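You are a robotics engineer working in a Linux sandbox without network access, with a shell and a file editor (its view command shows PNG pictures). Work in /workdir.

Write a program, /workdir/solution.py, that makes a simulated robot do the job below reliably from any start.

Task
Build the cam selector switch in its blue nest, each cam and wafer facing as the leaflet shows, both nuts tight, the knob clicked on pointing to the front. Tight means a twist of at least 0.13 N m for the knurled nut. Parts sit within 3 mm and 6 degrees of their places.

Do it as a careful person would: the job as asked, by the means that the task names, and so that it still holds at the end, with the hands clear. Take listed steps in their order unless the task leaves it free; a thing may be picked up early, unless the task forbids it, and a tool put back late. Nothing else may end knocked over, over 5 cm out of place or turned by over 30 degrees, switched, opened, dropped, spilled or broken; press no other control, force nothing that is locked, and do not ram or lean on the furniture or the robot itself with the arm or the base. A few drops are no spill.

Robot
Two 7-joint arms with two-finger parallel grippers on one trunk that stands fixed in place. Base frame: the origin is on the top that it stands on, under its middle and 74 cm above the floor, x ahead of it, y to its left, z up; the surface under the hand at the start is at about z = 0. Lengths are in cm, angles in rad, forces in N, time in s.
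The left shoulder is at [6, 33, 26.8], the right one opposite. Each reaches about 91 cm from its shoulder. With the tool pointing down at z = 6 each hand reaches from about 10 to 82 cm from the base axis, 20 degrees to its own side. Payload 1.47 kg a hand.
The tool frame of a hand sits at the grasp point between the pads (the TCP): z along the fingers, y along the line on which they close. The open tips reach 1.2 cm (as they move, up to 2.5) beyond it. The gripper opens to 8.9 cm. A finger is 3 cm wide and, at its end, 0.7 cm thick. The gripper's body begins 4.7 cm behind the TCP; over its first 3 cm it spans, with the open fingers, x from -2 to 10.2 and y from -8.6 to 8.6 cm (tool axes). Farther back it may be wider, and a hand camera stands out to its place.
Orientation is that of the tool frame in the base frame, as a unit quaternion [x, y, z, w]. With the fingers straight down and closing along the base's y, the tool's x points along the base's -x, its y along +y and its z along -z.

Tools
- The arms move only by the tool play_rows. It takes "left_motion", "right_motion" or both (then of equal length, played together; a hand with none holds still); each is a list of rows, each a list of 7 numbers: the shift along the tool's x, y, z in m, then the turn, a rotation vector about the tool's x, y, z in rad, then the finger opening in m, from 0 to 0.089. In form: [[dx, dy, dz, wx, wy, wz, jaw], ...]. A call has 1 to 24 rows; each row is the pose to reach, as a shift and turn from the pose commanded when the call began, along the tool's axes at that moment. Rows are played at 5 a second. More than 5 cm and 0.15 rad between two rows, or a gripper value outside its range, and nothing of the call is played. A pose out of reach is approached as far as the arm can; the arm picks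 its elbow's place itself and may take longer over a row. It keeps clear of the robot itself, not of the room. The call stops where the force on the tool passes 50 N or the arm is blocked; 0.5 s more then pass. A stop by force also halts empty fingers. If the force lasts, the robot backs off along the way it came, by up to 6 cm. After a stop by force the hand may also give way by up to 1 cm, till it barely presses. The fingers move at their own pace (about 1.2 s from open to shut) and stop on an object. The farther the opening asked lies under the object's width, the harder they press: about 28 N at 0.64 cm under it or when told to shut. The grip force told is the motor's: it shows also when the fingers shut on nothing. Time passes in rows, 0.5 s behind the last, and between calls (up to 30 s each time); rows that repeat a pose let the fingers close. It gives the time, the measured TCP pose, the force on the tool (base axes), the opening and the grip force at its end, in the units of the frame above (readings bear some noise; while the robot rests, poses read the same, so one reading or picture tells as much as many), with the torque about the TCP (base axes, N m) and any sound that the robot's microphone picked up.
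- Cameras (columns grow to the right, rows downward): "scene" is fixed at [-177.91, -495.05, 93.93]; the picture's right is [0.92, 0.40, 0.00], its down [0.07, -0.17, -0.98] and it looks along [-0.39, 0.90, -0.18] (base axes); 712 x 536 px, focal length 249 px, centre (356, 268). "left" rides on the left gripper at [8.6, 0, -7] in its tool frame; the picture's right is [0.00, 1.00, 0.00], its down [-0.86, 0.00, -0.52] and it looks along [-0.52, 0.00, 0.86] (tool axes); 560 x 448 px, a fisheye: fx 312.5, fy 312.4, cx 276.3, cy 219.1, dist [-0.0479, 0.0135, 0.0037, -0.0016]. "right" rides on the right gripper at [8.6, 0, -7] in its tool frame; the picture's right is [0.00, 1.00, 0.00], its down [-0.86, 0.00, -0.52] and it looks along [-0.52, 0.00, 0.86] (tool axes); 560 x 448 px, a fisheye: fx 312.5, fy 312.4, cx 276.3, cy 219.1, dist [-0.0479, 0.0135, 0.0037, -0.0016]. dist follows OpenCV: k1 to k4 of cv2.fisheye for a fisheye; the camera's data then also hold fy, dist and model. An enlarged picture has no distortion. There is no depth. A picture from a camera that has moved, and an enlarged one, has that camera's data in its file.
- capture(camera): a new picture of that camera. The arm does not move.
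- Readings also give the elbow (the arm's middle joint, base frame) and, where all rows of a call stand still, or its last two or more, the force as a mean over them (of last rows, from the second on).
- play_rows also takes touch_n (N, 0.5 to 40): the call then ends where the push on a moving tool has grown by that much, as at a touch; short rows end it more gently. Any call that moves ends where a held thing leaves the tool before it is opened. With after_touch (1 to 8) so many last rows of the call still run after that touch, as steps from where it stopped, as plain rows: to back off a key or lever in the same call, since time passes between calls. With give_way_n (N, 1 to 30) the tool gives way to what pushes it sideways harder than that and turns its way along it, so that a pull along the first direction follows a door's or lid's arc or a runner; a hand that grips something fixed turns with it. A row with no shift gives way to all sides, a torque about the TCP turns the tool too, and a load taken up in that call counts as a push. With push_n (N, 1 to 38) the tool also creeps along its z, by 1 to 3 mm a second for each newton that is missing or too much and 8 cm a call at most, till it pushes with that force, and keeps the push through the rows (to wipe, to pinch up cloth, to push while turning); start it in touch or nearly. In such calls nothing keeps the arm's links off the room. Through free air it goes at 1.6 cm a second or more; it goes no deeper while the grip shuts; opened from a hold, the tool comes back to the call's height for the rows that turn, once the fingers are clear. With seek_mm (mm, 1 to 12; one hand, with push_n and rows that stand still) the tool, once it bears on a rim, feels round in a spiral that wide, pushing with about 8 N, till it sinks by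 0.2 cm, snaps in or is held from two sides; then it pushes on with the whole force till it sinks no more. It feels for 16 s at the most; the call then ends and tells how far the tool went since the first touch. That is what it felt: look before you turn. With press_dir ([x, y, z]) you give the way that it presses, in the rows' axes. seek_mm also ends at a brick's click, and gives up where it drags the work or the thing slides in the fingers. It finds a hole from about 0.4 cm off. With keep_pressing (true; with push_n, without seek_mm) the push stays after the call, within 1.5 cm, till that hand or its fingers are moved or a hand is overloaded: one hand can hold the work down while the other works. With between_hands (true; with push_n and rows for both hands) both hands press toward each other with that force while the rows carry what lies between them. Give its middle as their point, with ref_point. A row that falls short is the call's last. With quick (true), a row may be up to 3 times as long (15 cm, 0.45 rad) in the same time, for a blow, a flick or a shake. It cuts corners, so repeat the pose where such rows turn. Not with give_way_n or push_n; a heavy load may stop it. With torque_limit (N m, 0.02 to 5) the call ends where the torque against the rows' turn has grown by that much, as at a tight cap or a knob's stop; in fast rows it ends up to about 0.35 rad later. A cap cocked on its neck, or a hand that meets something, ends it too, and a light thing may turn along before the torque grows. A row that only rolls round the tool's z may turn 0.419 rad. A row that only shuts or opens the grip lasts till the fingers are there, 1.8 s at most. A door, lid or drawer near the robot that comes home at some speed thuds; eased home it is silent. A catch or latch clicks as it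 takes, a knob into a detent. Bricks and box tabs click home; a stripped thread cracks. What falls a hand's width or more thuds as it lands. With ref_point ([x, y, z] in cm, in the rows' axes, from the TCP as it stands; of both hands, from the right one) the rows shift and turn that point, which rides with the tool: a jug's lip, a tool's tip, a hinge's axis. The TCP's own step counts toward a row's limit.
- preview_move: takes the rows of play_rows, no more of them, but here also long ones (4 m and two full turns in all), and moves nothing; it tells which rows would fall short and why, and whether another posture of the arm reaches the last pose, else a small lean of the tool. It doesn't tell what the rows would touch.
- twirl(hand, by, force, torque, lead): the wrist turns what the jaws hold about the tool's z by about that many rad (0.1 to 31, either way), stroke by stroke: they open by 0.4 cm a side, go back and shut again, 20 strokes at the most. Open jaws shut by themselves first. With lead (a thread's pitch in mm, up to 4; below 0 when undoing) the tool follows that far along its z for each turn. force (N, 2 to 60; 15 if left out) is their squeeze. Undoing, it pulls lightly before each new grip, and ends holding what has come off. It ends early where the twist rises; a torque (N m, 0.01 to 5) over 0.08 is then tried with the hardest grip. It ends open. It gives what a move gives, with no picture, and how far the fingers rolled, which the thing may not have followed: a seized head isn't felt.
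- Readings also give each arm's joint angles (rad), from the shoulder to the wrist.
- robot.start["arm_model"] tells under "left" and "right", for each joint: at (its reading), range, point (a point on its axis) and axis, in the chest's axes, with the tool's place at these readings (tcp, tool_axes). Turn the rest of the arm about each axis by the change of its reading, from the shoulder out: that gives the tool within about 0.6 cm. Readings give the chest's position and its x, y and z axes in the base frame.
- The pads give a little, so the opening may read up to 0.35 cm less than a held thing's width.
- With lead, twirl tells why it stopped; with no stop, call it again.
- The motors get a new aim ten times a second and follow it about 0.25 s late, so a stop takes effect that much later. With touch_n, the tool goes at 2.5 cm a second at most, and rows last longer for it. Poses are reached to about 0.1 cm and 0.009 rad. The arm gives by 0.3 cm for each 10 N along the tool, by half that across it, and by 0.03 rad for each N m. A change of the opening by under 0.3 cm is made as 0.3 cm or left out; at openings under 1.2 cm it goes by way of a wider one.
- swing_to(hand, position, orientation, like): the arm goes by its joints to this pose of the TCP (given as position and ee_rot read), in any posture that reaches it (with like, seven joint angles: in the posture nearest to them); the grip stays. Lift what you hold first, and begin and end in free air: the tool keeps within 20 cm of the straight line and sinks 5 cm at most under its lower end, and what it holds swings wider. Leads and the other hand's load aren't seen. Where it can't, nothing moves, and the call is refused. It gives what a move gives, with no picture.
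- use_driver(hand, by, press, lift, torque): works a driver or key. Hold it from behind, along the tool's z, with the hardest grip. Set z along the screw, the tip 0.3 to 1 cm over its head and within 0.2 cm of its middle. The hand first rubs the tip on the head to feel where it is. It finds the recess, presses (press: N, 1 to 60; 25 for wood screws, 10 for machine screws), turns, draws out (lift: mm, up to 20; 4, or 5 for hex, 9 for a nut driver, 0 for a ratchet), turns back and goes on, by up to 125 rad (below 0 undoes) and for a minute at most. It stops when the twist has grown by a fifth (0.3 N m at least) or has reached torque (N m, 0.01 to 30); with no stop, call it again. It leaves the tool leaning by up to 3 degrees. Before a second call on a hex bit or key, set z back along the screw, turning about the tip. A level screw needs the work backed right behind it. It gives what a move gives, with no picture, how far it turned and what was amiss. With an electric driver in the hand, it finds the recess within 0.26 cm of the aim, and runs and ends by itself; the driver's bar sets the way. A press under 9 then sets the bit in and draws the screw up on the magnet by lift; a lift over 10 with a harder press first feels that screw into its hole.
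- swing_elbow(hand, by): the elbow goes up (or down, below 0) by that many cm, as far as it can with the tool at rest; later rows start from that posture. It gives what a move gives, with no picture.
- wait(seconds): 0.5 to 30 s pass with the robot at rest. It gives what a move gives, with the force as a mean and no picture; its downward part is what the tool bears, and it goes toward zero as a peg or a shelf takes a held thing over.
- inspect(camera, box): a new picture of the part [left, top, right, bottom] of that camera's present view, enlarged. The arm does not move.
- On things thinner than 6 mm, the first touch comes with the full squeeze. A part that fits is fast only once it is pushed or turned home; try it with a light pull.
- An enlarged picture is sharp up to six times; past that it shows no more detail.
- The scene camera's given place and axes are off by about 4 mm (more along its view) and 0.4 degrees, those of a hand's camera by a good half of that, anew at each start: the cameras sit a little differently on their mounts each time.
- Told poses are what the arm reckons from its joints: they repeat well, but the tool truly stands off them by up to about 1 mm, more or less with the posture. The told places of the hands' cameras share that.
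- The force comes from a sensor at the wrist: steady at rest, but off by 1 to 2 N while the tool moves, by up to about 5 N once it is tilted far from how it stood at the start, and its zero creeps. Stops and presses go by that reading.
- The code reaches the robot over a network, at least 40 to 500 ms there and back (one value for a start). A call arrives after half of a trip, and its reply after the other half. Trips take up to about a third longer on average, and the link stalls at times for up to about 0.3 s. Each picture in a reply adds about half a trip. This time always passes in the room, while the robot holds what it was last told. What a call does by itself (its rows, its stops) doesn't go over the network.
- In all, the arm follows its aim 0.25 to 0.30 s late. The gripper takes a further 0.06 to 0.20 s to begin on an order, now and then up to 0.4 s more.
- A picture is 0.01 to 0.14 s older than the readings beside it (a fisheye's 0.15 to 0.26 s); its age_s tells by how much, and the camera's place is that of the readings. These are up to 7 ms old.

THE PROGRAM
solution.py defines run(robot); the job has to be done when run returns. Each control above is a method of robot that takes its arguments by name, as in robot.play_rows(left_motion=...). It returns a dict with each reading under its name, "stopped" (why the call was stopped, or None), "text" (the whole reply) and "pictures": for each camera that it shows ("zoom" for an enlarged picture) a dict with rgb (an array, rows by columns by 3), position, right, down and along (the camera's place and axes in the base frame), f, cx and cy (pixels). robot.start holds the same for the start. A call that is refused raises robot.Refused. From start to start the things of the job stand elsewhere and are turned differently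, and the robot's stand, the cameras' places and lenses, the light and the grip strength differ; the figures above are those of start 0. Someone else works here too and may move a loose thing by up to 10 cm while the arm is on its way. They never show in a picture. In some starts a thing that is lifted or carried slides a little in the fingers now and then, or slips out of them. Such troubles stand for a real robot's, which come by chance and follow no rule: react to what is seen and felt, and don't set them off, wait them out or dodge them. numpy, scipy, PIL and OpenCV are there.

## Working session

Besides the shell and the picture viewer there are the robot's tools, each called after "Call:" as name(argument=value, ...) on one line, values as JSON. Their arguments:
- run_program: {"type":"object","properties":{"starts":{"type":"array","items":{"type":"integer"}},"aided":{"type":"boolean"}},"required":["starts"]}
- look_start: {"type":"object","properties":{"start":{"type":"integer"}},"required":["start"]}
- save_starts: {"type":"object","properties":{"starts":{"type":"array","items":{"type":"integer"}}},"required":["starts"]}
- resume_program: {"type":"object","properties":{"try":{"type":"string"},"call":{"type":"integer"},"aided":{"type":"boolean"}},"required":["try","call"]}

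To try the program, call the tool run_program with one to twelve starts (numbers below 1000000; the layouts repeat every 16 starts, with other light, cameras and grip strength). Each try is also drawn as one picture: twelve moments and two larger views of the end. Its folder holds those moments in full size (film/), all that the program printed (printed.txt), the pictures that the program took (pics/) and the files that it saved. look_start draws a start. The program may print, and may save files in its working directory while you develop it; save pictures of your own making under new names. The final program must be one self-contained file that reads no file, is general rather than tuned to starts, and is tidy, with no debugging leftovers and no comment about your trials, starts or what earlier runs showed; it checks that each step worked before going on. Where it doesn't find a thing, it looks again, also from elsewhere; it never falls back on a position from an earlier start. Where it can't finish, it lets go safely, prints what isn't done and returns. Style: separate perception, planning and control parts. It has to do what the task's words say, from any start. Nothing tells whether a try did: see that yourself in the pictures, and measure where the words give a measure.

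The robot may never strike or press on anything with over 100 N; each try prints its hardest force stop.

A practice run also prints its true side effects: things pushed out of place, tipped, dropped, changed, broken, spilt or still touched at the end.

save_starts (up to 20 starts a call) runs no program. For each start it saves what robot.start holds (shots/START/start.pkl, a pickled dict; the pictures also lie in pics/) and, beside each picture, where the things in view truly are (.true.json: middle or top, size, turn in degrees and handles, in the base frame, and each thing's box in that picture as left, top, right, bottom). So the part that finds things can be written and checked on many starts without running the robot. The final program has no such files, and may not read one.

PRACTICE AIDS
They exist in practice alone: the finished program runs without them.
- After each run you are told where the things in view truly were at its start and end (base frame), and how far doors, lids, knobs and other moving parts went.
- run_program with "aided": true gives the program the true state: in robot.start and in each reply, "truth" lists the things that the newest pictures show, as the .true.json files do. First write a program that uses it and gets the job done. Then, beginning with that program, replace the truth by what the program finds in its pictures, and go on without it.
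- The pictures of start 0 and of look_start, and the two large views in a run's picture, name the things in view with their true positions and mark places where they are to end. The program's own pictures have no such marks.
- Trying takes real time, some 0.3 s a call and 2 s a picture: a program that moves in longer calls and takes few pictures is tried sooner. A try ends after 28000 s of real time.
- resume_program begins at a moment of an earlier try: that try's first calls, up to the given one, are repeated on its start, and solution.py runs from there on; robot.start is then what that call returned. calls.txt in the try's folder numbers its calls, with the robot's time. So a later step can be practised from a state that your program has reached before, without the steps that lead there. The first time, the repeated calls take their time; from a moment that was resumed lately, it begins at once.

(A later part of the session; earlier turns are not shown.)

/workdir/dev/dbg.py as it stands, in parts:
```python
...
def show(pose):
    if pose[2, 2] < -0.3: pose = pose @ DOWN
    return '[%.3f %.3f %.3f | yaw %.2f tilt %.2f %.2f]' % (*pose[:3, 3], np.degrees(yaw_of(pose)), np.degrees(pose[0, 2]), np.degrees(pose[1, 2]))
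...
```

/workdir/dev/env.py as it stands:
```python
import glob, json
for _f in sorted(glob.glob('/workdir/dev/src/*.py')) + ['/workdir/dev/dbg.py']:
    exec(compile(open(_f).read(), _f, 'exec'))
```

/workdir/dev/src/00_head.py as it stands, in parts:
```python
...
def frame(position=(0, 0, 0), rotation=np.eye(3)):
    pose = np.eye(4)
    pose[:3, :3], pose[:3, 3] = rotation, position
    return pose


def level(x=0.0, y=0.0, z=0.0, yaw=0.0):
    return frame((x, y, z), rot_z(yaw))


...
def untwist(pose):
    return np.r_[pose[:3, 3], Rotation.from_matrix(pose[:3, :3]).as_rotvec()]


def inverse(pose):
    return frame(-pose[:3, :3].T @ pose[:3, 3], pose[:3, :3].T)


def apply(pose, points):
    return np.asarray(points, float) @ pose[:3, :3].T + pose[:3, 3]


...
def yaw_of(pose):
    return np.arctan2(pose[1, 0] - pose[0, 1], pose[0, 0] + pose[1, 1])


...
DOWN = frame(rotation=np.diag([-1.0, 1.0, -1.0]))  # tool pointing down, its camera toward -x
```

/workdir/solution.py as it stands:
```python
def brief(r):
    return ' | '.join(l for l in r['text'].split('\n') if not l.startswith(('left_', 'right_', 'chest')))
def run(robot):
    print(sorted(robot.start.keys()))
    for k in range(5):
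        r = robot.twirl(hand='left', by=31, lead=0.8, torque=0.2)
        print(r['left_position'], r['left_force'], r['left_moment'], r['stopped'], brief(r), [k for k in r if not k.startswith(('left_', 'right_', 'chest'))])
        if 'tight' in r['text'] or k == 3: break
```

```bash
cd /workdir; cat dev/src/22_detect.py dev/src/24_scene.py
```

```text
class Map:
    """Pictures laid over one another on a level plane; edges at that height reinforce each other."""

    def __init__(self, pictures, height, area, others=(), scale=8.0):
        self.origin, self.scale = np.array([area[0], area[2]], float), scale
        rows, columns = (int(np.ceil((area[k + 1] - area[k]) * scale / 4)) for k in (0, 2))
        coarse = (np.moveaxis(np.mgrid[:rows, :columns], 0, -1) * 4 + 1.5) / scale + self.origin
        points = at_height(coarse.reshape(-1, 2), height)
        size = (columns * 4, rows * 4)
        edges, colours = np.zeros(size[::-1], np.complex64), np.zeros(size[::-1] + (3,), np.float32)
        total = np.full(size[::-1], 1e-6, np.float32)
        for picture in pictures:
            rays = picture.pose[:3, 3] - points
            detail = picture.data["f"] * rays[:, 2] / (rays ** 2).sum(1)
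            weight = (np.minimum(detail / 10, 1) ** 3 * picture.shows(points, others)).reshape(rows, columns)
            weight = cv2.resize(cv2.erode(weight.astype(np.float32), np.ones((3, 3))), size)
            if weight.max() < 0.02:
                continue
            flat = picture.sample(cv2.resize(picture.project(points).reshape(rows, columns, 2), size))
            edges += weight * self._directions(flat)
            colours += weight[..., None] * flat
            total += weight
        self.edges, self.colours, self.seen = edges / (total + 0.02), colours / total[..., None], total > 0.02

    @staticmethod
    def _directions(flat):
        """Edge normals as complex numbers of twice their angle, of length 1 at clear edges."""
        smooth = cv2.GaussianBlur(np.log(flat + 25), (0, 0), 1.0)
        dx, dy = (cv2.Sobel(smooth, cv2.CV_32F, *order, scale=1 / 8) for order in ((0, 1), (1, 0)))
        xx, yy, xy = (dx * dx).sum(2), (dy * dy).sum(2), (dx * dy).sum(2)
        return (xx - yy + 2j * xy) / (xx + yy + 0.045 ** 2)

    def tint(self, pose, spots):
        """Redness, blueness and brightness at spots on a thing, less those of the bench round it."""
        def median(outline):
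            cells = np.rint((apply(pose, at_height(outline, 0))[:, :2] - self.origin) * self.scale).astype(int)
            cells = tuple(np.clip(cells, 0, np.array(self.seen.shape) - 1).T)
            colours = self.colours[cells][self.seen[cells]] if self.seen[cells].any() else np.zeros((1, 3))
            return np.median(np.log(colours + 12) @ np.array([[1, -1, 0], [0, -1, 1], [1 / 3] * 3]).T, axis=0)

        reach = np.linalg.norm(spots, axis=1).max()
        return median(spots) - median(np.r_[circle(reach + 1.5), circle(reach + 2.5), circle(reach + 3.5)])

    def match(self, points, tangents, weights, yaws, spacing):
        """Where an outline shows: its score and level pose at each peak; the best come first."""
        pad = int(np.linalg.norm(points, axis=1).max() * self.scale) + 2
        rows, columns = self.edges.shape
        size = [cv2.getOptimalDFTSize(n + pad) for n in (rows, columns)]
        spectrum = fft.fft2(self.edges, size)
        best, best_yaw = np.full((rows, columns), -np.inf, np.float32), np.zeros((rows, columns), np.float32)
        for yaw in yaws:
            cells = np.rint(points @ rot_z(yaw)[:2, :2].T * self.scale).astype(int)
            kernel = np.zeros(size, np.complex64)
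            np.add.at(kernel, tuple(cells.T), -weights * (tangents * np.exp(1j * yaw)) ** 2)
            score = fft.ifft2(spectrum * fft.fft2(kernel).conj()).real[:rows, :columns]
            best_yaw[score > best] = yaw
            best = np.maximum(best, score)
        tops = np.argwhere((best == ndimage.maximum_filter(best, int(2 * spacing * self.scale) + 1)) & (best > 0.1))
        peaks = [(best[tuple(c)], level(*(self.origin + c / self.scale), 0, best_yaw[tuple(c)])) for c in tops]
        return sorted(peaks, key=lambda peak: -peak[0])


@dataclass
class Look:
    """How a kind of thing is told from above."""
    top: float                 # the height of its upper outline
    period: float              # the turn after which that outline repeats; 0 if it is round
    spots: np.ndarray          # places on it that have its colour
    turns: int = 1             # how many yaws the outline leaves open


ENDS = np.array([(i * x, y) for i in SIDES for x in (2.75, 3.75) for y in (-1.6, -0.8, 0.8, 1.6)])
LOOKS = {"nest": Look(NEST_TOP, np.pi, circle(3.8)), "stand": Look(0.97, np.pi, ENDS[[1, 2, 9, 10]] * (0.87, 1)),
         "base": Look(DECK_TOP, np.pi, ENDS, 2), "wafer": Look(LAYER, np.pi, ENDS, 2),
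         "plate": Look(PLATE_THICKNESS, np.pi, ENDS), "cam": Look(CAM_HEIGHT, 2 * np.pi, circle(0.8)),
         "knob": Look(KNOB_HEIGHT, 0, circle(1.2), 48), "nut": Look(NUT_HEIGHT, 0, circle(0.65))}

# By name: the kind, how many there are, and the tint against the bench with its usual scatter.
METAL = ((0.11, 0.2, 0.55), (0.15, 0.2, 0.35))
CATALOGUE = {"nest": ("nest", 1, ((-0.3, 0.6, 0.4), (0.25, 0.3, 0.4))),
             "wafer": ("wafer", 4, ((0.34, 0.07, -0.1), (0.15, 0.2, 0.3))),
             "base": ("base", 1, METAL), "plate": ("plate", 1, METAL), "stand": ("stand", 1, METAL),
             "red cam": ("cam", 1, ((1.15, 0.08, 0.1), (0.4, 0.3, 0.4))),
             "yellow cam": ("cam", 1, ((0.18, -0.7, 0.45), (0.18, 0.4, 0.35))),
             "blue cam": ("cam", 1, ((-0.32, 0.8, 0.25), (0.25, 0.35, 0.4))),
             "green cam": ("cam", 1, ((-0.62, -0.34, 0.16), (0.25, 0.25, 0.4))),
             "knob": ("knob", 1, ((0.15, 0.19, -0.29), (0.18, 0.2, 0.35))),
             "nut": ("nut", 2, ((0.18, -0.25, 0.45), (0.18, 0.3, 0.3)))}
BENCH = (0, 62, -76, 76)


@dataclass(eq=False)
class Thing:
    name: str
    kind: str
    pose: np.ndarray

    @property
    def shape(self):
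        return SHAPES[self.kind]


def bodies(things, near=None, reach=np.inf):
    """Shapes and poses of the things, or of those within reach of a pose."""
    return [(thing.shape, thing.pose) for thing in things
            if near is None or apart(thing.pose, near) < reach + thing.shape.radius]


def clearest(pictures, shape, pose, others, count=3):
    """The pictures that show the shape best."""
    points = apply(pose, shape.points[::max(1, len(shape.points) // 30)])
    worth = [p.shows(points, others).mean() ** 2 * p.data["f"] / np.linalg.norm(p.pose[:3, 3] - pose[:3, 3])
             for p in pictures]
    return [pictures[i] for i in np.argsort(worth)[::-1][:count] if worth[i] > 0.4 * max(worth)]


def edge_support(pictures, shape, pose, others):
    """How many of the shape's edge samples lie on edges in the pictures, less a third of them all."""
    support = 0.0
    for picture in pictures:
        _, pixels, normals = edge_samples(picture, shape, pose, others)
        if len(pixels):
            width = max(1.5, 0.08 * picture.data["f"] / np.linalg.norm(picture.pose[:3, 3] - pose[:3, 3]))
            offsets, weights = find_edges(picture, pixels, normals, 2 * width)
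            support += ((weights * np.exp(-(offsets / width) ** 2)).max(1) - 1 / 3).sum()
    return support


def best_turn(pictures, shape, pose, count, others=()):
    """Of so many yaws round the circle, the pose with the one that the pictures bear out best."""
    poses = [pose @ level(yaw=2 * np.pi * k / count) for k in range(count)]
    return max(poses, key=lambda turned: edge_support(pictures, shape, turned, others)) if count > 1 else pose


def overlap(thing, other):
    """Whether one of the things reaches over the middle of the other."""
    def covers(a, b):
        middle = apply(inverse(a.pose), b.pose[:3, 3])[:2]
        return (middle > a.shape.low[:2] - 0.3).all() and (middle < a.shape.high[:2] + 0.3).all()

    return covers(thing, other) or covers(other, thing)


def find_leaflet(pictures):
    """The leaflet's easel, by its straight front edge and the ends of that."""
    along = np.arange(-26, 26.01, 0.125)
    weights = np.where(np.abs(along) <= 21, 1.0, -1.0) / (42 * 8)
    chart = Map(pictures, 0.1, (30, 66, -60, 60))
    peaks = chart.match(np.c_[along, 0 * along], np.ones(len(along)), weights, np.arange(-2.1, -1.04, 0.008), 3)
    spots = np.array([(x, y) for x in np.linspace(-19, 19, 20) for y in (0.5, 1.0)])
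    for score, pose in peaks:
        if score > 0.3 and (chart.tint(pose, spots) - chart.tint(pose, -spots))[2] > 0.25:
            return Thing("leaflet", "leaflet", pose)
    return None


class Finder:
    """Finds things on the bench by their outlines and colours, and confirms them by their edges."""

    def __init__(self, pictures, area, known):
        self.pictures, self.area, self.known = pictures, area, list(known)
        self.screens = bodies(thing for thing in known if thing.kind in ("leaflet", "pillar"))
        self.maps, self.peaks = {}, {}

    def _map(self, height):
        key = round(height * 2)
        if key not in self.maps:
            self.maps[key] = Map(self.pictures, height, self.area, self.screens)
        return self.maps[key]

    def _candidates(self, name):
        kind, _, (tint, scatter) = CATALOGUE[name]
        shape, look = SHAPES[kind], LOOKS[kind]
        chart = self._map(look.top)
        if kind not in self.peaks:
            top = shape.drawn & (np.abs(shape.points[:, 2] - look.top) < 0.03) & (np.abs(shape.tangents[:, 2]) < 0.01)
            yaws = np.arange(0, look.period, min(0.3 / shape.radius, 0.17)) if look.period else [0.0]
            self.peaks[kind] = chart.match(shape.points[top, :2], shape.tangents[top, :2] @ (1, 1j), 1 / top.sum(),
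                                           yaws, 0.5 * shape.radius)[:40]
        rated = [(score - 0.04 * (((chart.tint(pose, look.spots) - tint) / scatter) ** 2).sum(), pose)
                 for score, pose in self.peaks[kind]]
        return sorted(rated, key=lambda candidate: -candidate[0])

    def _confirm(self, thing):
        others = bodies(self.known, thing.pose, 25)
        pictures = clearest(self.pictures, thing.shape, thing.pose, others)
        if not pictures:
            return 0.0
        look, lean = LOOKS[thing.kind], 0.1 * (thing.kind == "plate")
        spread = (0.4, 0.4, 0.1 + 4 * lean, lean, lean, 0.15 * bool(look.period))
        fit = fit_pose(pictures, thing.shape, thing.pose, spread, 0.5, others)
        thing.pose = best_turn(pictures, thing.shape, fit.pose, look.turns, others)
        return fit.share

    def find(self, name, count, ruled_out=()):
        """Up to so many things of that name which are none of the known ones."""
        found = []
        for score, pose in self._candidates(name):
            if len(found) >= count or score < 0.15:
                break
            thing = Thing(name, CATALOGUE[name][0], pose)
            if not any(overlap(thing, other) for other in [*self.known, *ruled_out]):
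                share = self._confirm(thing)
                log('   candidate', name, '%.2f %.2f' % (score, share), show(thing.pose))  # DBG
                if share > 0.6:
                    found.append(thing)
                    self.known.append(thing)
        return found


def fit_lying(pictures, thing, others):
    """A close fit of a loose thing: flat on the bench or, if that matches less well, resting on something."""
    look = LOOKS[thing.kind]
    turn = 0.15 * bool(look.period or look.turns > 1)
    flat = level(*thing.pose[:2, 3], 0, yaw_of(thing.pose))
    fit = fit_pose(pictures, thing.shape, flat, (0.5, 0.5, 0.06, 0, 0, turn), 0.7, others)
    if fit.share < 0.85:
        leaning = fit_pose(pictures, thing.shape, thing.pose, (0.5, 0.5, 0.4, 0.1, 0.1, turn), 0.7, others)
        if leaning.share > fit.share + 0.1:
            fit = leaning
    turned = best_turn(pictures, thing.shape, fit.pose, look.turns, others)
    if abs(wrap(yaw_of(turned) - yaw_of(fit.pose))) > 0.1:
        fit = fit_pose(pictures, thing.shape, turned, (0.1, 0.1, 0.06, 0, 0, turn), 0.3, others)
    return fit


def fit_held(picture, thing, hold, others):
    """A fit of the thing in the fingers; hold is the tool's pose in its frame as last known."""
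    pivot = apply(hold, (0, 0, tip_reach(picture.opening) - 0.4))
    turn = 0.08 * (thing.kind != "nut")
    guess = picture.tool @ inverse(hold)
    fit = fit_pose([picture], thing.shape, guess, (0.15, 0.15, 0.1, 0.02, 0.02, turn), 0.4, others, pivot)
    if fit.share < 0.85:
        slid = fit_pose([picture], thing.shape, guess, (0.5, 0.5, 0.4, 0.15, 0.15, 2 * turn), 1.0, others, pivot)
        if slid.share > fit.share + 0.08:
            return slid
    return fit


class Scene:
    """What stands where: the fixed things, the loose parts, and the parts that are built in."""

    def __init__(self, shoulders):
        self.fixed = [Thing("pillar", "pillar", level(*place[:2])) for place in (*shoulders, (0, 0))]
        self.loose, self.built, self.ruled_out = [], [], []

    @property
    def things(self):
        return self.fixed + self.loose + self.built

    def named(self, name):
        return [thing for thing in self.things if thing.name == name]

    def besides(self, *things):
        return [thing for thing in self.things if thing not in things]

    def find_furniture(self, pictures):
        """Adds the leaflet and the nest, whose front is the long side that faces the robot."""
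        if not self.named("leaflet"):
            self.fixed += filter(None, [find_leaflet(pictures)])
        if not self.named("nest"):
            for nest in Finder(pictures, BENCH, self.things).find("nest", 1):
                facing = np.cos(yaw_of(nest.pose) + np.pi / 2) > 0
                nest.pose = level(*nest.pose[:2, 3], 0, yaw_of(nest.pose) + np.pi * (not facing))
                self.fixed.append(nest)
        return bool(self.named("leaflet") and self.named("nest"))

    def find_parts(self, pictures, area=BENCH):
        """Finds the loose parts in the area anew, as far as the pictures show it."""
        def in_view(thing):
            x, y = thing.pose[:2, 3]
            reach, others = thing.shape.radius, bodies(self.fixed + self.built)
            inside = area[0] + reach < x < area[1] - reach and area[2] + reach < y < area[3] - reach
            corners = apply(thing.pose, thing.shape.corners)
            return inside and any(picture.shows(corners, others).mean() > 0.9 for picture in pictures)

        self.loose = [thing for thing in self.loose if not in_view(thing)]
        finder = Finder(pictures, area, self.things)
        for name, (_, count, _) in CATALOGUE.items():
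            if len(self.named(name)) < count:
                found = finder.find(name, count - len(self.named(name)), [t for t in self.ruled_out if t.name == name])
                (self.fixed if name == "stand" else self.loose).extend(found)

    def move_switch(self, base_pose):
        """Takes a new measurement of the base for all that is built on it."""
        change = base_pose @ inverse(self.built[0].pose)
        for thing in self.built:
            thing.pose = change @ thing.pose
```

```bash
cd /workdir; cat dev/src/20_fit.py; sed -n 305,335p runs/015_start0/calls.txt | cut -c1-200
```

```text
# ======================================================================================
# Perception
# ======================================================================================


class Picture:
    """A hand camera's picture with its lens, its pose and the tool that carried it."""

    def __init__(self, data, tool, opening, correction):
        self.data, self.opening = data, opening
        self.rgb = data["rgb"].astype(np.float32)
        axes = Rotation.from_matrix(np.c_[data["right"], data["down"], data["along"]]).as_matrix()
        self.tool = frame(tool[:3, 3], axes @ CAMERA_MOUNT[:3, :3].T)
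        self.told = self.tool @ CAMERA_MOUNT
        self.pose = self.told @ correction
        self.gripper = (gripper_shape(opening), self.tool)

    def pixels(self, local):
        """Where points given in the camera's frame show."""
        return lens_pixels(self.data, local)

    def project(self, points):
        return self.pixels(apply(inverse(self.pose), points))

    def holds(self, pixels, border=2):
        rows, columns = self.rgb.shape[:2]
        return ((pixels >= border) & (pixels <= np.array([columns, rows]) - 1 - border)).all(-1)

    def sample(self, pixels):
        pixels = np.asarray(pixels, np.float32)
        grid = pixels.reshape(-1, pixels.shape[-2], 2)
        colours = cv2.remap(self.rgb, grid, None, cv2.INTER_LINEAR, borderMode=cv2.BORDER_REPLICATE)
        return colours.reshape(pixels.shape[:-1] + (3,))

    def shows(self, points, others=()):
        """Which points lie in the picture, hidden neither by the gripper nor by the other things."""
        local = apply(inverse(self.pose), points)
        shown = self.holds(self.pixels(local)) & (local[:, 2] > 1)
        for (shape, pose), margin in [(self.gripper, 0.08)] + [(other, 0.03) for other in others]:
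            back = inverse(pose)
            shown[shown] = ~shape.hides(apply(back, points[shown]), apply(back, self.pose[:3, 3]), margin)
        return shown


def lens_pixels(lens, local):
    across, depth = local[..., :2], local[..., 2:]
    if lens.get("model") == "fisheye":
        radius = np.maximum(np.linalg.norm(across, axis=-1, keepdims=True), 1e-9)
        angle = np.arctan2(radius, depth)
        flat = across / radius * angle * np.polyval([*lens["dist"][::-1], 1.0], angle ** 2)
    else:
        flat = across / np.maximum(depth, 1e-3)
    return flat * (lens["f"], lens.get("fy", lens["f"])) + (lens["cx"], lens["cy"]) - PIXEL_CENTRE


PIXEL_CENTRE = 0.5


def edge_samples(picture, shape, pose, others):
    """The shape's edge samples that show in the picture, with their pixels and unit normals there."""
    shown = shape.seen_from(apply(inverse(pose), picture.pose[:3, 3]))
    shown = shown[picture.shows(apply(pose, shape.points[shown]), others)]
    points = shape.points[shown]
    pixels = picture.project(apply(pose, points))
    along = unit(picture.project(apply(pose, points + 0.02 * shape.tangents[shown])) - pixels)
    return points, pixels, along @ np.array([[0.0, 1.0], [-1.0, 0.0]])


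def find_edges(picture, pixels, normals, reach):
    """For each sample, the offsets along its normal to the four clearest edges, and their weights."""
    steps = np.arange(-int(reach) - 6, int(reach) + 7)
    line = pixels[:, None] + steps[:, None] * normals[:, None]
    along = normals[:, None, ::-1] * (1, -1)
    profile = np.mean([picture.sample(line + k * along) for k in (-2, -1, 0, 1, 2)], axis=0)
    slope = np.linalg.norm(ndimage.gaussian_filter1d(profile, 1.2, axis=1, order=1), axis=2)
    slope /= (ndimage.uniform_filter1d(profile.mean(2), 9, axis=1) + 40) / 140
    peaks = slope * ((slope == ndimage.maximum_filter1d(slope, 3, axis=1)) & (np.abs(steps) <= reach))
    best = np.clip(np.argsort(-peaks, axis=1)[:, :4], 1, len(steps) - 2)
    before, peak, after = (np.take_along_axis(slope, best + k, 1) for k in (-1, 0, 1))
    fraction = 0.5 * (after - before) / np.maximum(2 * peak - before - after, 1e-6)
    weights = np.clip((np.take_along_axis(peaks, best, 1) - 1.8) / 10, 0, 1) ** 0.7
    return steps[best] + np.clip(fraction, -0.5, 0.5), weights


class EdgeProblem:
    """How the shapes' edges move in the pictures with the parameters, and the edges that lie near them."""

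    def __init__(self, views, place, values, spread, reach):
        self.free = np.flatnonzero(spread > 0)
        self.values, self.prior = values[self.free], np.diag(spread[self.free] ** -2.0)
        parts = [(np.zeros((0, len(self.free))), np.zeros((0, 4)), np.zeros((0, 4)), np.zeros(0))]
        for i, (picture, shape, others) in enumerate(views):
            picture.pose, pose = place(values, i)
            points, pixels, normals = edge_samples(picture, shape, pose, others)
            if len(points) < 8:
                continue
            nudged = [place(values + 1e-4 * np.eye(len(values))[k], i) for k in self.free]
            moved = np.array([picture.pixels(apply(inverse(camera) @ thing, points)) for camera, thing in nudged])
            scale = picture.data["f"] / np.linalg.norm(apply(pose, points.mean(0)) - picture.pose[:3, 3])
            parts.append((((moved - pixels) * normals).sum(2).T / 1e-4,
                          *find_edges(picture, pixels, normals, max(5.0, reach * scale)), np.full(len(points), scale)))
        self.slopes, self.offsets, self.weights, self.scales = map(np.concatenate, zip(*parts))

    def pulls(self, steps, blur):
        """How strongly each edge draws its sample, after each of these steps of the parameters."""
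        width = np.maximum(1.2, blur * self.scales)
        misfit = (self.offsets - (steps @ self.slopes.T)[..., None]) / width[:, None]
        return self.weights / (1 + misfit ** 2 / 4) ** 3, width

    def descend(self, steps, blurs):
        """Improves each step while the edges' pull narrows; returns the best one and its information."""
        for blur in blurs:
            pulls, width = self.pulls(steps, blur)
            pulls /= (pulls.sum(2, keepdims=True) + 0.15) * (2 * width[:, None]) ** 2
            information = (pulls.sum(2)[:, None] * self.slopes.T) @ self.slopes + self.prior
            drive = (pulls * self.offsets).sum(2) @ self.slopes - self.prior @ self.values
            steps = np.linalg.solve(information, drive[..., None])[..., 0]
        ends = self.values + steps
        merit = np.log(self.pulls(steps, blurs[-1])[0].max(2) + 0.15).sum(1) / 2 - ((ends @ self.prior) * ends).sum(1)
        return steps[merit.argmax()], information[merit.argmax()]

    def scatter(self, distance, count):
        """No step, and random ones that move the edges by about that many cm."""
        moves = self.slopes / self.scales[:, None]
        covariance = np.linalg.inv(moves.T @ moves * len(self.free) / len(moves) / distance ** 2 + self.prior)
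        steps = np.random.default_rng(0).normal(size=(count, len(self.free))) @ np.linalg.cholesky(covariance).T
        return np.vstack([np.zeros(len(self.free)), steps, -steps])

    def share(self, step):
        near = np.abs(self.offsets - (self.slopes @ step)[:, None]) < np.maximum(2.0, 0.04 * self.scales)[:, None]
        return np.mean((near & (self.weights > 0)).any(1))


def fit_edges(views, place, spread, reach):
    """Fits parameters so that shapes lie on the edges in pictures.

    views lists (picture, shape, other things); place(parameters, i) gives the poses of view i's
    camera and shape; spread says how far each parameter is expected from 0, and reach how far (cm)
    edges may lie from the first guess. Returns the parameters, their deviations and the share of
    the edges that was found.
    """
    spread = np.asarray(spread, float)
    values, deviations = np.zeros(len(spread)), np.zeros(len(spread))
    near = min(reach, 0.4)
    for span, blur, starts in ((reach, reach / 4, 12), (near, 0.05, 20), (near, 0.035, 20), (0.08, 0.025, 0)):
        problem = EdgeProblem(views, place, values, spread, span)
        if len(problem.slopes) < 20:
            return values, spread, 0.0
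        blurs = np.geomspace(blur, max(0.015, blur / 5), 10)
        step, information = problem.descend(problem.scatter(span / 2.5, starts), blurs)
        values[problem.free] += step
    for i, view in enumerate(views):
        view[0].pose = place(values, i)[0]
    deviations[problem.free] = np.sqrt(np.diag(np.linalg.inv(information)))
    return values, deviations, problem.share(step)


@dataclass
class Fit:
    pose: np.ndarray
    share: float
    deviations: np.ndarray


def fit_pose(pictures, shape, guess, spread, reach, others=(), pivot=(0, 0, 0)):
    """The pose near the guess at which the shape matches the pictures.

    spread holds three shifts along the base's axes and three turns about the shape's pivot.
    """
    centre = frame(apply(guess, pivot))

    def pose_of(six):
        return centre @ twist(six) @ inverse(centre) @ guess

    values, deviations, share = fit_edges([(picture, shape, others) for picture in pictures],
                                          lambda six, i: (pictures[i].pose, pose_of(six)), spread, reach)
    return Fit(pose_of(values), share, deviations)


def fit_camera(high, low, nest, others=()):
    """From views of the nest with the tool rolled, at two heights: the camera's correction, and the nest."""
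    pictures = high + low

    def place(values, i):
        drift = level(*values[12:]) if i < len(high) else level()
        return pictures[i].told @ twist(values[:6]), drift @ nest @ twist(values[6:12])

    spread = [0.35] * 3 + [0.008] * 3 + [1.0, 1.0, 0, 0.008, 0.008, 0.1] + [0.1] * 3
    values, deviations, share = fit_edges([(p, SHAPES["nest"], others) for p in pictures], place, spread, 0.8)
    return twist(values[:6]), Fit(flattened(place(values, len(high))[1]), share, deviations)


305 514.4 s play_rows
306 515.6 s play_rows
307 517.4 s play_rows
308 519.4 s swing_to
309 519.5 s preview_move
310 521.7 s play_rows
311 521.8 s inspect
312 523.0 s play_rows
313 526.4 s play_rows
314 526.5 s inspect
315 587.7 s twirl
316 657.6 s twirl
317 681.4 s twirl
318 693.6 s twirl
319 705.5 s twirl
320 705.6 s inspect
321 707.1 s play_rows
322 708.1 s play_rows
323 710.4 s play_rows
324 710.5 s inspect
325 713.7 s play_rows
326 716.1 s swing_to
327 718.8 s swing_to
328 721.1 s swing_to
329 721.2 s preview_move
330 723.3 s play_rows
331 723.4 s inspect
332 724.3 s play_rows
333 726.7 s play_rows
334 728.6 s play_rows
335 729.8 s play_rows
```

Call:
resume_program(try="015_start0", call=314)

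```text
start 0: the program ran to its end; ended at 589 s after 4 calls; force stops 0; side effects: sl nut0 is still touched; picture: runs/016_start0/film.png
truly, at the start (base frame, cm): oven thermostat middle [14.8, -2.4, 5.1], turned -31.0 degrees; red switch cam middle [31.9, -17.7, 0.5], turned 26.0 degrees; contact wafer middle [15.1, 20.1, 0.5], turned -85.0 degrees; yellow switch cam middle [35.0, -32.6, 0.5], turned -46.0 degrees; contact wafer middle [41.6, 20.5, 0.5], turned -60.0 degrees; blue switch cam middle [19.3, -32.1, 0.5], turned -85.0 degrees; contact wafer middle [25.4, 42.2, 0.5], turned -139.0 degrees; green switch cam middle [30.4, -26.4, 0.5], turned -168.0 degrees; contact wafer middle [44.8, 40.4, 0.5], turned -109.0 degrees; selector front plate middle [29.9, 13.3, 0.7], turned 180.0 degrees; knurled nut middle [21.5, -13.0, 0.6], turned -128.0 degrees; knurled nut middle [44.2, -19.5, 0.6], turned -96.0 degrees; selector knob middle [25.1, -43.4, 1.0], turned 48.0 degrees; selector switch leaflet middle [60.2, -8.8, 13.3], turned -90.0 degrees
truly, at the end (base frame, cm): oven thermostat middle [30.7, -3.0, 6.3], turned -90.0 degrees; red switch cam middle [30.1, -3.0, 4.6], turned 179.0 degrees; contact wafer middle [30.0, -3.0, 5.7], turned -90.0 degrees; yellow switch cam middle [30.5, -2.6, 5.7], turned 89.0 degrees; contact wafer middle [30.0, -3.0, 4.6], turned -90.0 degrees; blue switch cam middle [30.9, -3.0, 6.7], turned 0.0 degrees; contact wafer middle [30.0, -3.0, 6.8], turned -90.0 degrees; green switch cam middle [30.5, -3.3, 7.8], turned -91.0 degrees; contact wafer middle [30.0, -3.0, 7.9], turned -91.0 degrees; selector front plate middle [30.5, -3.0, 9.2], turned -91.0 degrees; knurled nut middle [30.5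, 0.3, 9.7], turned 113.0 degrees; knurled nut middle [44.2, -19.5, 0.6], turned -96.0 degrees; selector knob middle [25.1, -43.4, 1.0], turned 48.0 degrees; selector switch leaflet middle [60.2, -8.8, 13.3], turned -90.0 degrees
['2.60 times; it has an f, cx and cy of its own', 'arm_model', 'chest axes', 'chest position', 'clock', 'left_ee_rot', 'left_elbow', 'left_finger_gap', 'left_force', 'left_grasp_force', 'left_joint angles', 'left_moment', 'left_position', 'pictures', 'right_ee_rot', 'right_elbow', 'right_finger_gap', 'right_force', 'right_grasp_force', 'right_joint angles', 'right_moment', 'right_position', 'stopped', 'text']
[30.18, 0.03, 12.64] [0.7, 0.7, 0.3] [-0.07, 0.13, -0.03] the grip shut on nothing clock: 582.4 | fingers rolled: 8.378 | strokes: 4 | stopped: the grip shut on nothing ['stopped', 'text', 'clock', 'fingers rolled', 'strokes', 'pictures']
[30.18, 0.03, 12.64] [0.6, 0.6, 0.0] [-0.06, 0.11, -0.03] the jaws are shut, and hold nothing clock: 584.5 | fingers rolled: 0.0 | strokes: 0 | stopped: the jaws are shut, and hold nothing ['stopped', 'text', 'clock', 'fingers rolled', 'strokes', 'pictures']
[30.18, 0.03, 12.64] [0.5, 0.7, 0.2] [-0.08, 0.11, -0.03] the jaws are shut, and hold nothing clock: 586.6 | fingers rolled: 0.0 | strokes: 0 | stopped: the jaws are shut, and hold nothing ['stopped', 'text', 'clock', 'fingers rolled', 'strokes', 'pictures']
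[30.18, 0.03, 12.64] [0.6, 0.6, 0.2] [-0.06, 0.12, -0.03] the jaws are shut, and hold nothing clock: 588.8 | fingers rolled: 0.0 | strokes: 0 | stopped: the jaws are shut, and hold nothing ['stopped', 'text', 'clock', 'fingers rolled', 'strokes', 'pictures']
```

```bash
cd /workdir; grep -n "PICK nut" runs/015_start0/log.txt; awk '/PICK nut/{c++} c>=1' runs/015_start0/log.txt | cut -c1-220 | head -90; cat runs/016_start0/calls.txt | tail
```

```text
431:PICK nut left [21.484 -12.876 -0.083 | yaw 0.00 tilt 0.00 0.00] hold [0.000 0.000 2.850 | yaw 90.00 tilt 0.00 0.00] cost 2.7
469:PICK nut right [44.286 -19.515 0.049 | yaw 0.00 tilt 0.00 0.00] hold [-0.000 0.000 2.850 | yaw -120.00 tilt 0.00 0.00] cost 2.9
PICK nut left [21.484 -12.876 -0.083 | yaw 0.00 tilt 0.00 0.00] hold [0.000 0.000 2.850 | yaw 90.00 tilt 0.00 0.00] cost 2.7
     l t 505.6 [30.510 -2.760 19.990 | yaw 90.16 tilt 0.08 0.08] miss [-0.037  0.071  0.01 ] F [0.6 0.5 0.3] gap 8.87  
     swing [ 0.889  0.081  0.365  2.034 -0.034  1.032 -0.3  ] off 0.15
     l t 507.0 [21.470 -12.910 20.020 | yaw 89.84 tilt -0.24 -0.08] miss [ 0.034  0.014 -0.02 ] F [0.1 0.6 0.3] gap 8.87  
     l t 509.1 [21.450 -12.830 6.280 | yaw 89.92 tilt -0.08 -0.08] miss [-0.046  0.034 -0.013] F [ 0.1  0.5 -0.2] gap 2.96  
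  lying [21.514 -12.987 0.034 | yaw 0.00 tilt 0.00 0.00] share 1.00
     snap s031_pick
     l t 510.1 [21.530 -13.020 5.400 | yaw 89.92 tilt -0.24 -0.08] miss [ 0.033 -0.016 -0.016] F [0.4 0.4 0.1] gap 2.96  
     l t 512.6 [21.510 -12.990 2.850 | yaw 89.92 tilt -0.08 -0.08] miss [0.003 0.004 0.034] F [0.  0.3 0.3] gap 2.96  
     l t 514.4 [21.510 -13.000 2.870 | yaw 89.92 tilt -0.08 -0.08] miss [0.013 0.004 0.014] F [0.2 0.  0.5] gap 1.96  
     l t 515.6 [21.480 -12.950 4.410 | yaw 89.92 tilt -0.08 -0.08] miss [-0.037  0.034 -0.026] F [ 0.3  0.2 -0.2] gap 1.96  
     l t 517.4 [21.510 -12.980 20.030 | yaw 89.92 tilt -0.08 -0.08] miss [-0.007  0.004 -0.03 ] F [ 0.7  0.4 -0.1] gap 1.96  
     swing [ 0.902 -0.17   0.025  2.308  0.001  1.004 -0.65 ] off 0.01
     l t 519.4 [30.550 0.260 20.010 | yaw 89.84 tilt -0.24 -0.08] miss [ 0.091  0.031 -0.01 ] F [ 0.4  0.2 -0.1] gap 1.96  
     l t 521.7 [30.600 0.330 14.100 | yaw 89.84 tilt -0.24 -0.08] miss [ 0.02  -0.019  0.006] F [0.5 0.8 0. ] gap 1.96  
  held share 1.00 change [-0.003 -0.026  0.012 -0.028 -0.001  0.   ] dev [0.01  0.051 0.052 0.012 0.014 0.   ]
  anchor [30.547 -2.928 1.229 | yaw -90.11 tilt -0.02 -0.17] share 0.98 dev [0.008 0.013 0.025 0.002 0.004 0.002]
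     snap s032_over
     l t 523.0 [30.540 0.330 13.030 | yaw 89.92 tilt -0.16 -2.11] miss [-0.054  0.015  0.033] F [0.3 0.4 0.3] gap 1.96  
     l t 526.4 [30.530 0.240 12.080 | yaw 89.84 tilt -0.08 -2.03] miss [ 0.022  0.024 -0.399] F [-0.8 -0.2  0. ] gap 1.96 stopped in row 14 (left hand): the force on the tool changed by as much as was asked; the commande
  nut left 0.60
     snap s033_nut
     twirl clock: 587.7 | left_position: [30.59, 0.27, 11.85] | left_ee_rot: [0.265, 0.964, 0.009, -0.003] | left_force: [0.6, 1.3, 0.0] | left_mean force: [0.57, 1.16, 0.01] | left_moment: [-0.02, 0.09, -0.01] | left_fi
  nut left 0.37 [30.590 0.270 11.850 | yaw -30.74 tilt 0.06 -1.09]
     twirl clock: 657.6 | left_position: [30.65, 0.29, 11.77] | left_ee_rot: [0.185, 0.983, 0.003, 0.0] | left_force: [0.6, 0.0, -0.5] | left_mean force: [0.62, 0.12, -0.3] | left_moment: [0.02, 0.12, -0.03] | left_finge
  nut left 0.29 [30.650 0.290 11.770 | yaw -21.32 tilt -0.06 -0.34]
     twirl clock: 681.4 | left_position: [30.62, 0.28, 11.7] | left_ee_rot: [0.711, -0.703, 0.003, -0.005] | left_force: [0.1, -0.1, 0.0] | left_mean force: [-0.29, -0.03, -0.06] | left_moment: [0.05, 0.03, -0.02] | left
  nut left 0.22 [30.620 0.280 11.700 | yaw 90.65 tilt -0.65 -0.17]
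     twirl clock: 693.6 | left_position: [30.64, 0.36, 11.67] | left_ee_rot: [-0.645, 0.764, -0.001, 0.003] | left_force: [0.4, -0.1, -0.2] | left_mean force: [0.02, -0.25, -0.12] | left_moment: [0.03, 0.08, -0.03] | lef
  nut left 0.19 [30.640 0.360 11.670 | yaw 80.34 tilt -0.34 -0.13]
     twirl clock: 705.5 | left_position: [30.68, 0.38, 11.62] | left_ee_rot: [-0.576, 0.818, 0.0, 0.001] | left_force: [0.1, -0.2, -0.2] | left_mean force: [-0.34, -0.37, -0.12] | left_moment: [0.06, 0.03, -0.02] | left_
  nut left 0.14 [30.680 0.380 11.620 | yaw 70.30 tilt -0.09 -0.07]
     snap s034_nut
     l t 707.1 [30.680 0.380 11.620 | yaw 70.30 tilt -0.09 -0.07] miss [0. 0. 0.] F [-0.1 -0.3 -0.2] gap 2.4  
     l t 708.1 [30.660 0.420 15.660 | yaw 70.30 tilt -0.09 -0.07] miss [-0.031  0.032 -0.04 ] F [ 0.2 -0.2 -0.1] gap 2.4  
     l t 710.4 [30.670 0.400 15.660 | yaw 70.30 tilt -0.09 -0.07] miss [-0.016  0.016 -0.04 ] F [ 0.1 -0.2 -0.1] gap 8.84  
  seated share 0.99 [ 0.027 -0.124  0.13  -0.004 -0.003  0.   ]
     snap s035_seat
PICK nut right [44.286 -19.515 0.049 | yaw 0.00 tilt 0.00 0.00] hold [-0.000 0.000 2.850 | yaw -120.00 tilt 0.00 0.00] cost 2.9
     l t 713.7 [30.640 0.370 20.050 | yaw 70.30 tilt -0.09 -0.07] miss [ 0.016  0.029 -0.05 ] F [ 0.2 -0.8 -0.1] gap 8.84  
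     swing [-0.136 -0.812  0.517  2.276  0.367  1.606  0.25 ] off 0.01
     l t 716.1 [28.030 15.020 34.010 | yaw 180.00 tilt -0.34 -0.11] miss [ 0.03 -0.02 -0.01] F [ 0.3 -0.5  0.1] gap 8.84  
     swing [-0.931 -0.098 -0.484  1.929 -0.047  1.299 -0.   ] off 0.05
     l t 718.8 [12.110 77.940 30.000 | yaw -99.82 tilt 0.09 0.07] miss [-0.04   0.119  0.   ] F [ 0.3 -0.3  0.1] gap 8.84  
     swing [ 0.391 -0.18  -0.051  2.318 -0.011  1.003 -0.7  ] off 0.04
     r t 721.1 [44.250 -19.440 20.000 | yaw -120.00 tilt -0.20 -0.11] miss [ 0.047 -0.069  0.   ] F [ 0.9 -0.6 -0.7] gap 8.87  
     r t 723.3 [44.320 -19.500 6.410 | yaw -119.90 tilt 0.10 0.06] miss [ 0.03   0.022 -0.011] F [ 1.1 -0.4 -1. ] gap 2.96  
  lying [44.260 -19.446 0.040 | yaw 0.00 tilt 0.00 0.00] share 1.00
     snap s036_pick
     r t 724.3 [44.300 -19.510 5.460 | yaw -119.90 tilt 0.10 0.06] miss [-0.035  0.066 -0.07 ] F [ 1.5 -0.2 -0.5] gap 2.96  
     r t 726.7 [44.330 -19.490 2.920 | yaw -119.90 tilt 0.14 0.21] miss [-0.003  0.082 -0.03 ] F [ 1.2 -0.4 -1. ] gap 2.96  
     r t 728.6 [44.320 -19.490 2.920 | yaw -119.74 tilt 0.10 0.06] miss [-0.008  0.074 -0.03 ] F [ 1.1 -0.3 -0.5] gap 2.01  
     r t 729.8 [44.320 -19.490 4.370 | yaw -119.90 tilt 0.10 0.06] miss [-0.008  0.074  0.02 ] F [ 1.2 -0.2 -1.2] gap 2.01  
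     r t 731.6 [44.220 -19.510 20.010 | yaw -119.90 tilt 0.20 0.11] miss [-0.075 -0.003 -0.01 ] F [ 1.4 -0.7 -1.3] gap 2.01  
     swing [ 0.741 -0.33   0.081  2.457  0.034  1.013 -0.25 ] off 0.02
     r t 733.1 [30.530 -6.220 20.040 | yaw -119.84 tilt 0.21 -0.14] miss [ 0.038 -0.025 -0.04 ] F [ 1.3 -0.5 -1. ] gap 2.01  
     r t 734.6 [30.510 -6.250 14.140 | yaw -119.84 tilt 0.06 -0.10] miss [ 0.002 -0.028 -0.041] F [ 1.4 -0.8 -1.4] gap 2.01  
  held share 0.96 change [ 0.014  0.016  0.005 -0.003  0.001 -0.   ] dev [0.025 0.039 0.048 0.012 0.013 0.   ]
  anchor [30.577 -2.990 1.243 | yaw -90.15 tilt -0.01 -0.15] share 0.93 dev [0.027 0.025 0.052 0.004 0.003 0.004]
     snap s037_over
     r t 735.7 [30.500 -6.380 13.140 | yaw -119.84 tilt 0.06 -0.10] miss [-0.049 -0.025 -0.031] F [ 1.4 -0.4 -0.7] gap 2.01  
     r t 739.1 [30.560 -6.330 12.160 | yaw -119.84 tilt 0.06 -0.10] miss [ 0.026  0.001 -0.431] F [ 0.1 -0.1 -1. ] gap 2.01 stopped in row 14 (right hand): the force on the tool changed by as much as was asked; the comma
  nut left 0.63
     snap s038_nut
     twirl clock: 801.5 | left_position: [12.14, 77.94, 29.99] | left_ee_rot: [0.765, 0.644, -0.001, 0.0] | left_force: [0.1, -0.1, -0.3] | left_mean force: [0.04, -0.03, -0.16] | left_moment: [0.04, 0.04, -0.02] | left_
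  nut left 0.39 [30.350 -6.300 11.920 | yaw 28.85 tilt 0.27 0.78]
     twirl clock: 861.4 | left_position: [12.13, 77.94, 29.99] | left_ee_rot: [0.765, 0.644, -0.001, 0.0] | left_force: [0.3, -0.3, 0.3] | left_mean force: [0.23, -0.33, 0.01] | left_moment: [0.06, 0.07, -0.01] | left_fi
  nut left 0.27 [30.430 -6.280 11.800 | yaw 28.13 tilt 1.00 0.25]
     twirl clock: 885.6 | left_position: [12.13, 77.94, 29.99] | left_ee_rot: [0.765, 0.644, -0.001, 0.0] | left_force: [0.2, -0.4, -0.1] | left_mean force: [0.06, -0.39, 0.02] | left_moment: [0.08, 0.06, -0.01] | left_f
  nut left 0.24 [30.440 -6.300 11.770 | yaw 84.16 tilt 0.89 0.04]
     twirl clock: 897.6 | left_position: [12.13, 77.94, 29.99] | left_ee_rot: [0.765, 0.644, -0.001, 0.0] | left_force: [0.1, -0.4, 0.1] | left_mean force: [0.07, -0.4, 0.03] | left_moment: [0.09, 0.04, -0.01] | left_fin
  nut left 0.23 [30.380 -6.270 11.760 | yaw 69.64 tilt 0.89 -0.08]
     twirl clock: 910.9 | left_position: [12.13, 77.94, 29.99] | left_ee_rot: [0.765, 0.644, -0.001, 0.0] | left_force: [0.1, -0.3, -0.1] | left_mean force: [0.05, -0.32, -0.04] | left_moment: [0.07, 0.04, -0.01] | left_
  nut left 0.22 [30.360 -6.320 11.750 | yaw 40.86 tilt 0.44 -0.20]
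     snap s039_nut
     r t 912.7 [30.330 -6.340 11.770 | yaw 40.86 tilt 0.44 -0.20] miss [ 0.036  0.005 -0.02 ] F [ 1.6 -0.6 -0.6] gap 2.45  
     r t 913.9 [30.320 -6.260 15.820 | yaw 40.86 tilt 0.44 -0.20] miss [-0.009  0.072 -0.069] F [ 1.1 -0.4 -0.9] gap 2.45  
     r t 916.1 [30.330 -6.260 15.800 | yaw 40.86 tilt 0.44 -0.20] miss [-0.016  0.065 -0.05 ] F [ 1.1 -0.5 -1.1] gap 8.87  
  seated share 1.00 [-0.182 -0.006  0.223 -0.001 -0.003  0.   ]
     snap s040_seat
PICK knob right [25.231 -43.324 0.021 | yaw 45.00 tilt 0.00 0.00] hold [0.000 0.000 3.035 | yaw -90.00 tilt 0.00 0.00] cost 5.3
     r t 919.9 [30.340 -6.290 20.040 | yaw 40.86 tilt 0.44 -0.20] miss [ 0.011  0.069 -0.039] F [ 1.  -0.6 -1.1] gap 8.87  
     swing [-1.337 -1.207  0.653  2.793  0.606  1.489  2.8  ] off 0.02
     r t 922.1 [25.210 -43.340 20.040 | yaw -45.03 tilt 0.06 -0.15] miss [ 0.003 -0.026 -0.04 ] F [ 0.9 -0.8 -0.8] gap 8.87  
     preview right hand would fall short: row 1 (row 1: the arm would meet the robot's body; short by 4.0 cm and 0.0 rad; another posture of the arm reaches the last pose)
TROUBLE the right arm did not get to the knob
PICK knob right [25.231 -43.324 0.021 | yaw 45.00 tilt 0.00 0.00] hold [-0.000 -0.484 3.284 | yaw 90.00 tilt -0.00 -11.38] cost 9.2
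     swing [-0.785 -0.571  0.188  2.603  0.136  1.303  0.1  ] off 0.03
     r t 936.2 [27.980 -46.100 20.070 | yaw 134.96 tilt 8.05 -8.27] miss [ 0.024  0.019 -0.076] F [ 1.2 -0.8 -0.8] gap 8.87  
     r t 938.4 [26.110 -44.170 6.790 | yaw 134.86 tilt 7.96 -7.88] miss [ 0.029 -0.023 -0.062] F [ 1.1 -1.  -1.2] gap 4.49  
309 523.2 s preview_move
310 525.4 s play_rows
311 525.5 s inspect
312 526.6 s play_rows
313 529.9 s play_rows
314 530.0 s inspect
315 582.4 s twirl
316 584.5 s twirl
317 586.6 s twirl
318 588.8 s twirl
```

View /workdir/runs/016_start0/film.png

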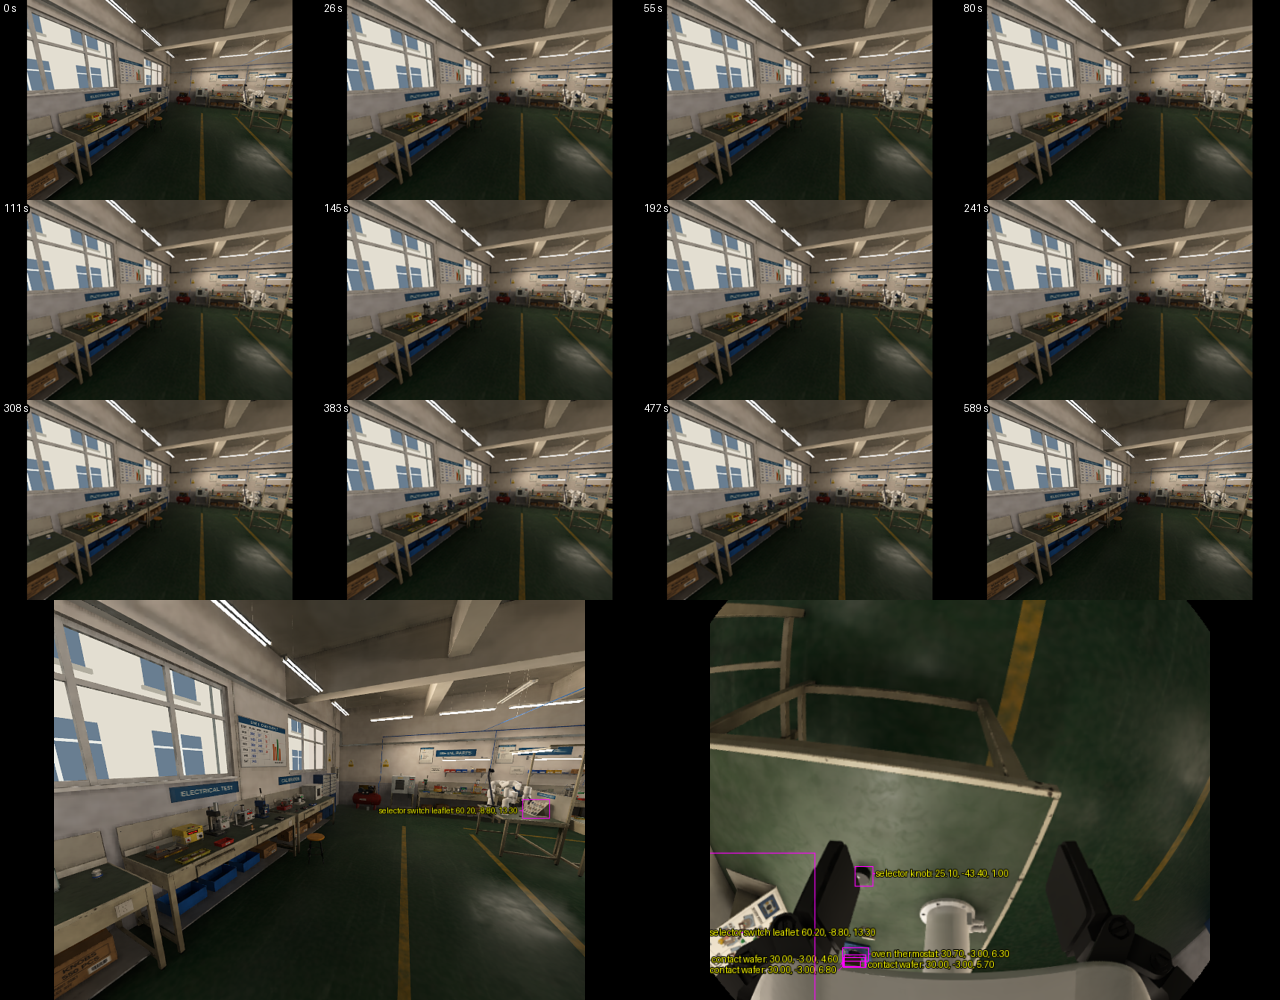

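```bash
cd /workdir; cat > /tmp/exp_nut.py <<'EOF'
def run(robot):
    H = 'left'
    def rd(r):
        return frame(r[H + '_position'], Rotation.from_quat(r[H + '_ee_rot']).as_matrix())
    def pr(tag, r):
        extra = [l for l in r['text'].split('\n') if l.startswith('heard')]
        print(tag, 't %.1f' % r['clock'], show(rd(r)), 'j7 %.2f' % r[H + '_joint angles'][6], 'F', r[H + '_force'], 'M', r[H + '_moment'], 'gap', r[H + '_finger_gap'], r[H + '_grasp_force'], (r['stopped'] or '')[:200], extra)
    r = robot.start
    pr('start', r)
    sense = np.sign(r['arm_model'][H]['axis'][0][2]); print('sense', sense, r['arm_model'][H]['range'][6])
    def rows(sixes, jaw, **o):
        return robot.play_rows(**{H + '_motion': [[*map(float, np.r_[np.array(s[:3]) / 100, s[3:]]), jaw / 100] for s in sixes]}, **o)
    # straighten about the nut
    t = rd(r); tip = apply(t, (0, 0, 2.3))
    up = level(*tip[:2], t[2, 3], yaw_of(t @ DOWN)) @ DOWN
    r = rows([np.zeros(6)] * 2, 2.4); pr('open', r)
    r = rows([untwist(inverse(t) @ up)] * 2, 2.4); pr('straight', r)
    for k in range(9):
        back = -2.75 - r[H + '_joint angles'][6] * sense
        n = int(np.ceil(abs(back) / 0.41))
        r = rows([[0, 0, 0, 0, 0, back * (i + 1) / n] for i in range(n)], 2.4); pr(' back', r)
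        r = rows([np.zeros(6)] * 1, 0); pr(' shut', r)
        n = 14
        r = rows([[0, 0, 0.08 * 5.5 / 6.283 * (i + 1) / n, 0, 0, 5.5 * (i + 1) / n] for i in range(n)], 0, torque_limit=0.08); pr('turn', r)
        if r['stopped']:
            print(r['stopped'])
            for m in range(8):
                r = rows([[0, 0, 0, 0, 0, 0.04 * (i + 1)] for i in range(2)], 0); pr('  more', r)
            r = rows([np.zeros(6)] * 2, 2.4); pr(' open', r)
            break
        r = rows([np.zeros(6)] * 1, 2.4); pr(' open', r)
    r = rows([[0, 0, -2, 0, 0, 0], [0, 0, -4, 0, 0, 0]], 2.4); pr('up', r)
EOF
cat dev/src/00_head.py dev/dbg.py /tmp/exp_nut.py > solution.py; python3 -m py_compile solution.py
```

```text
(no output)
```

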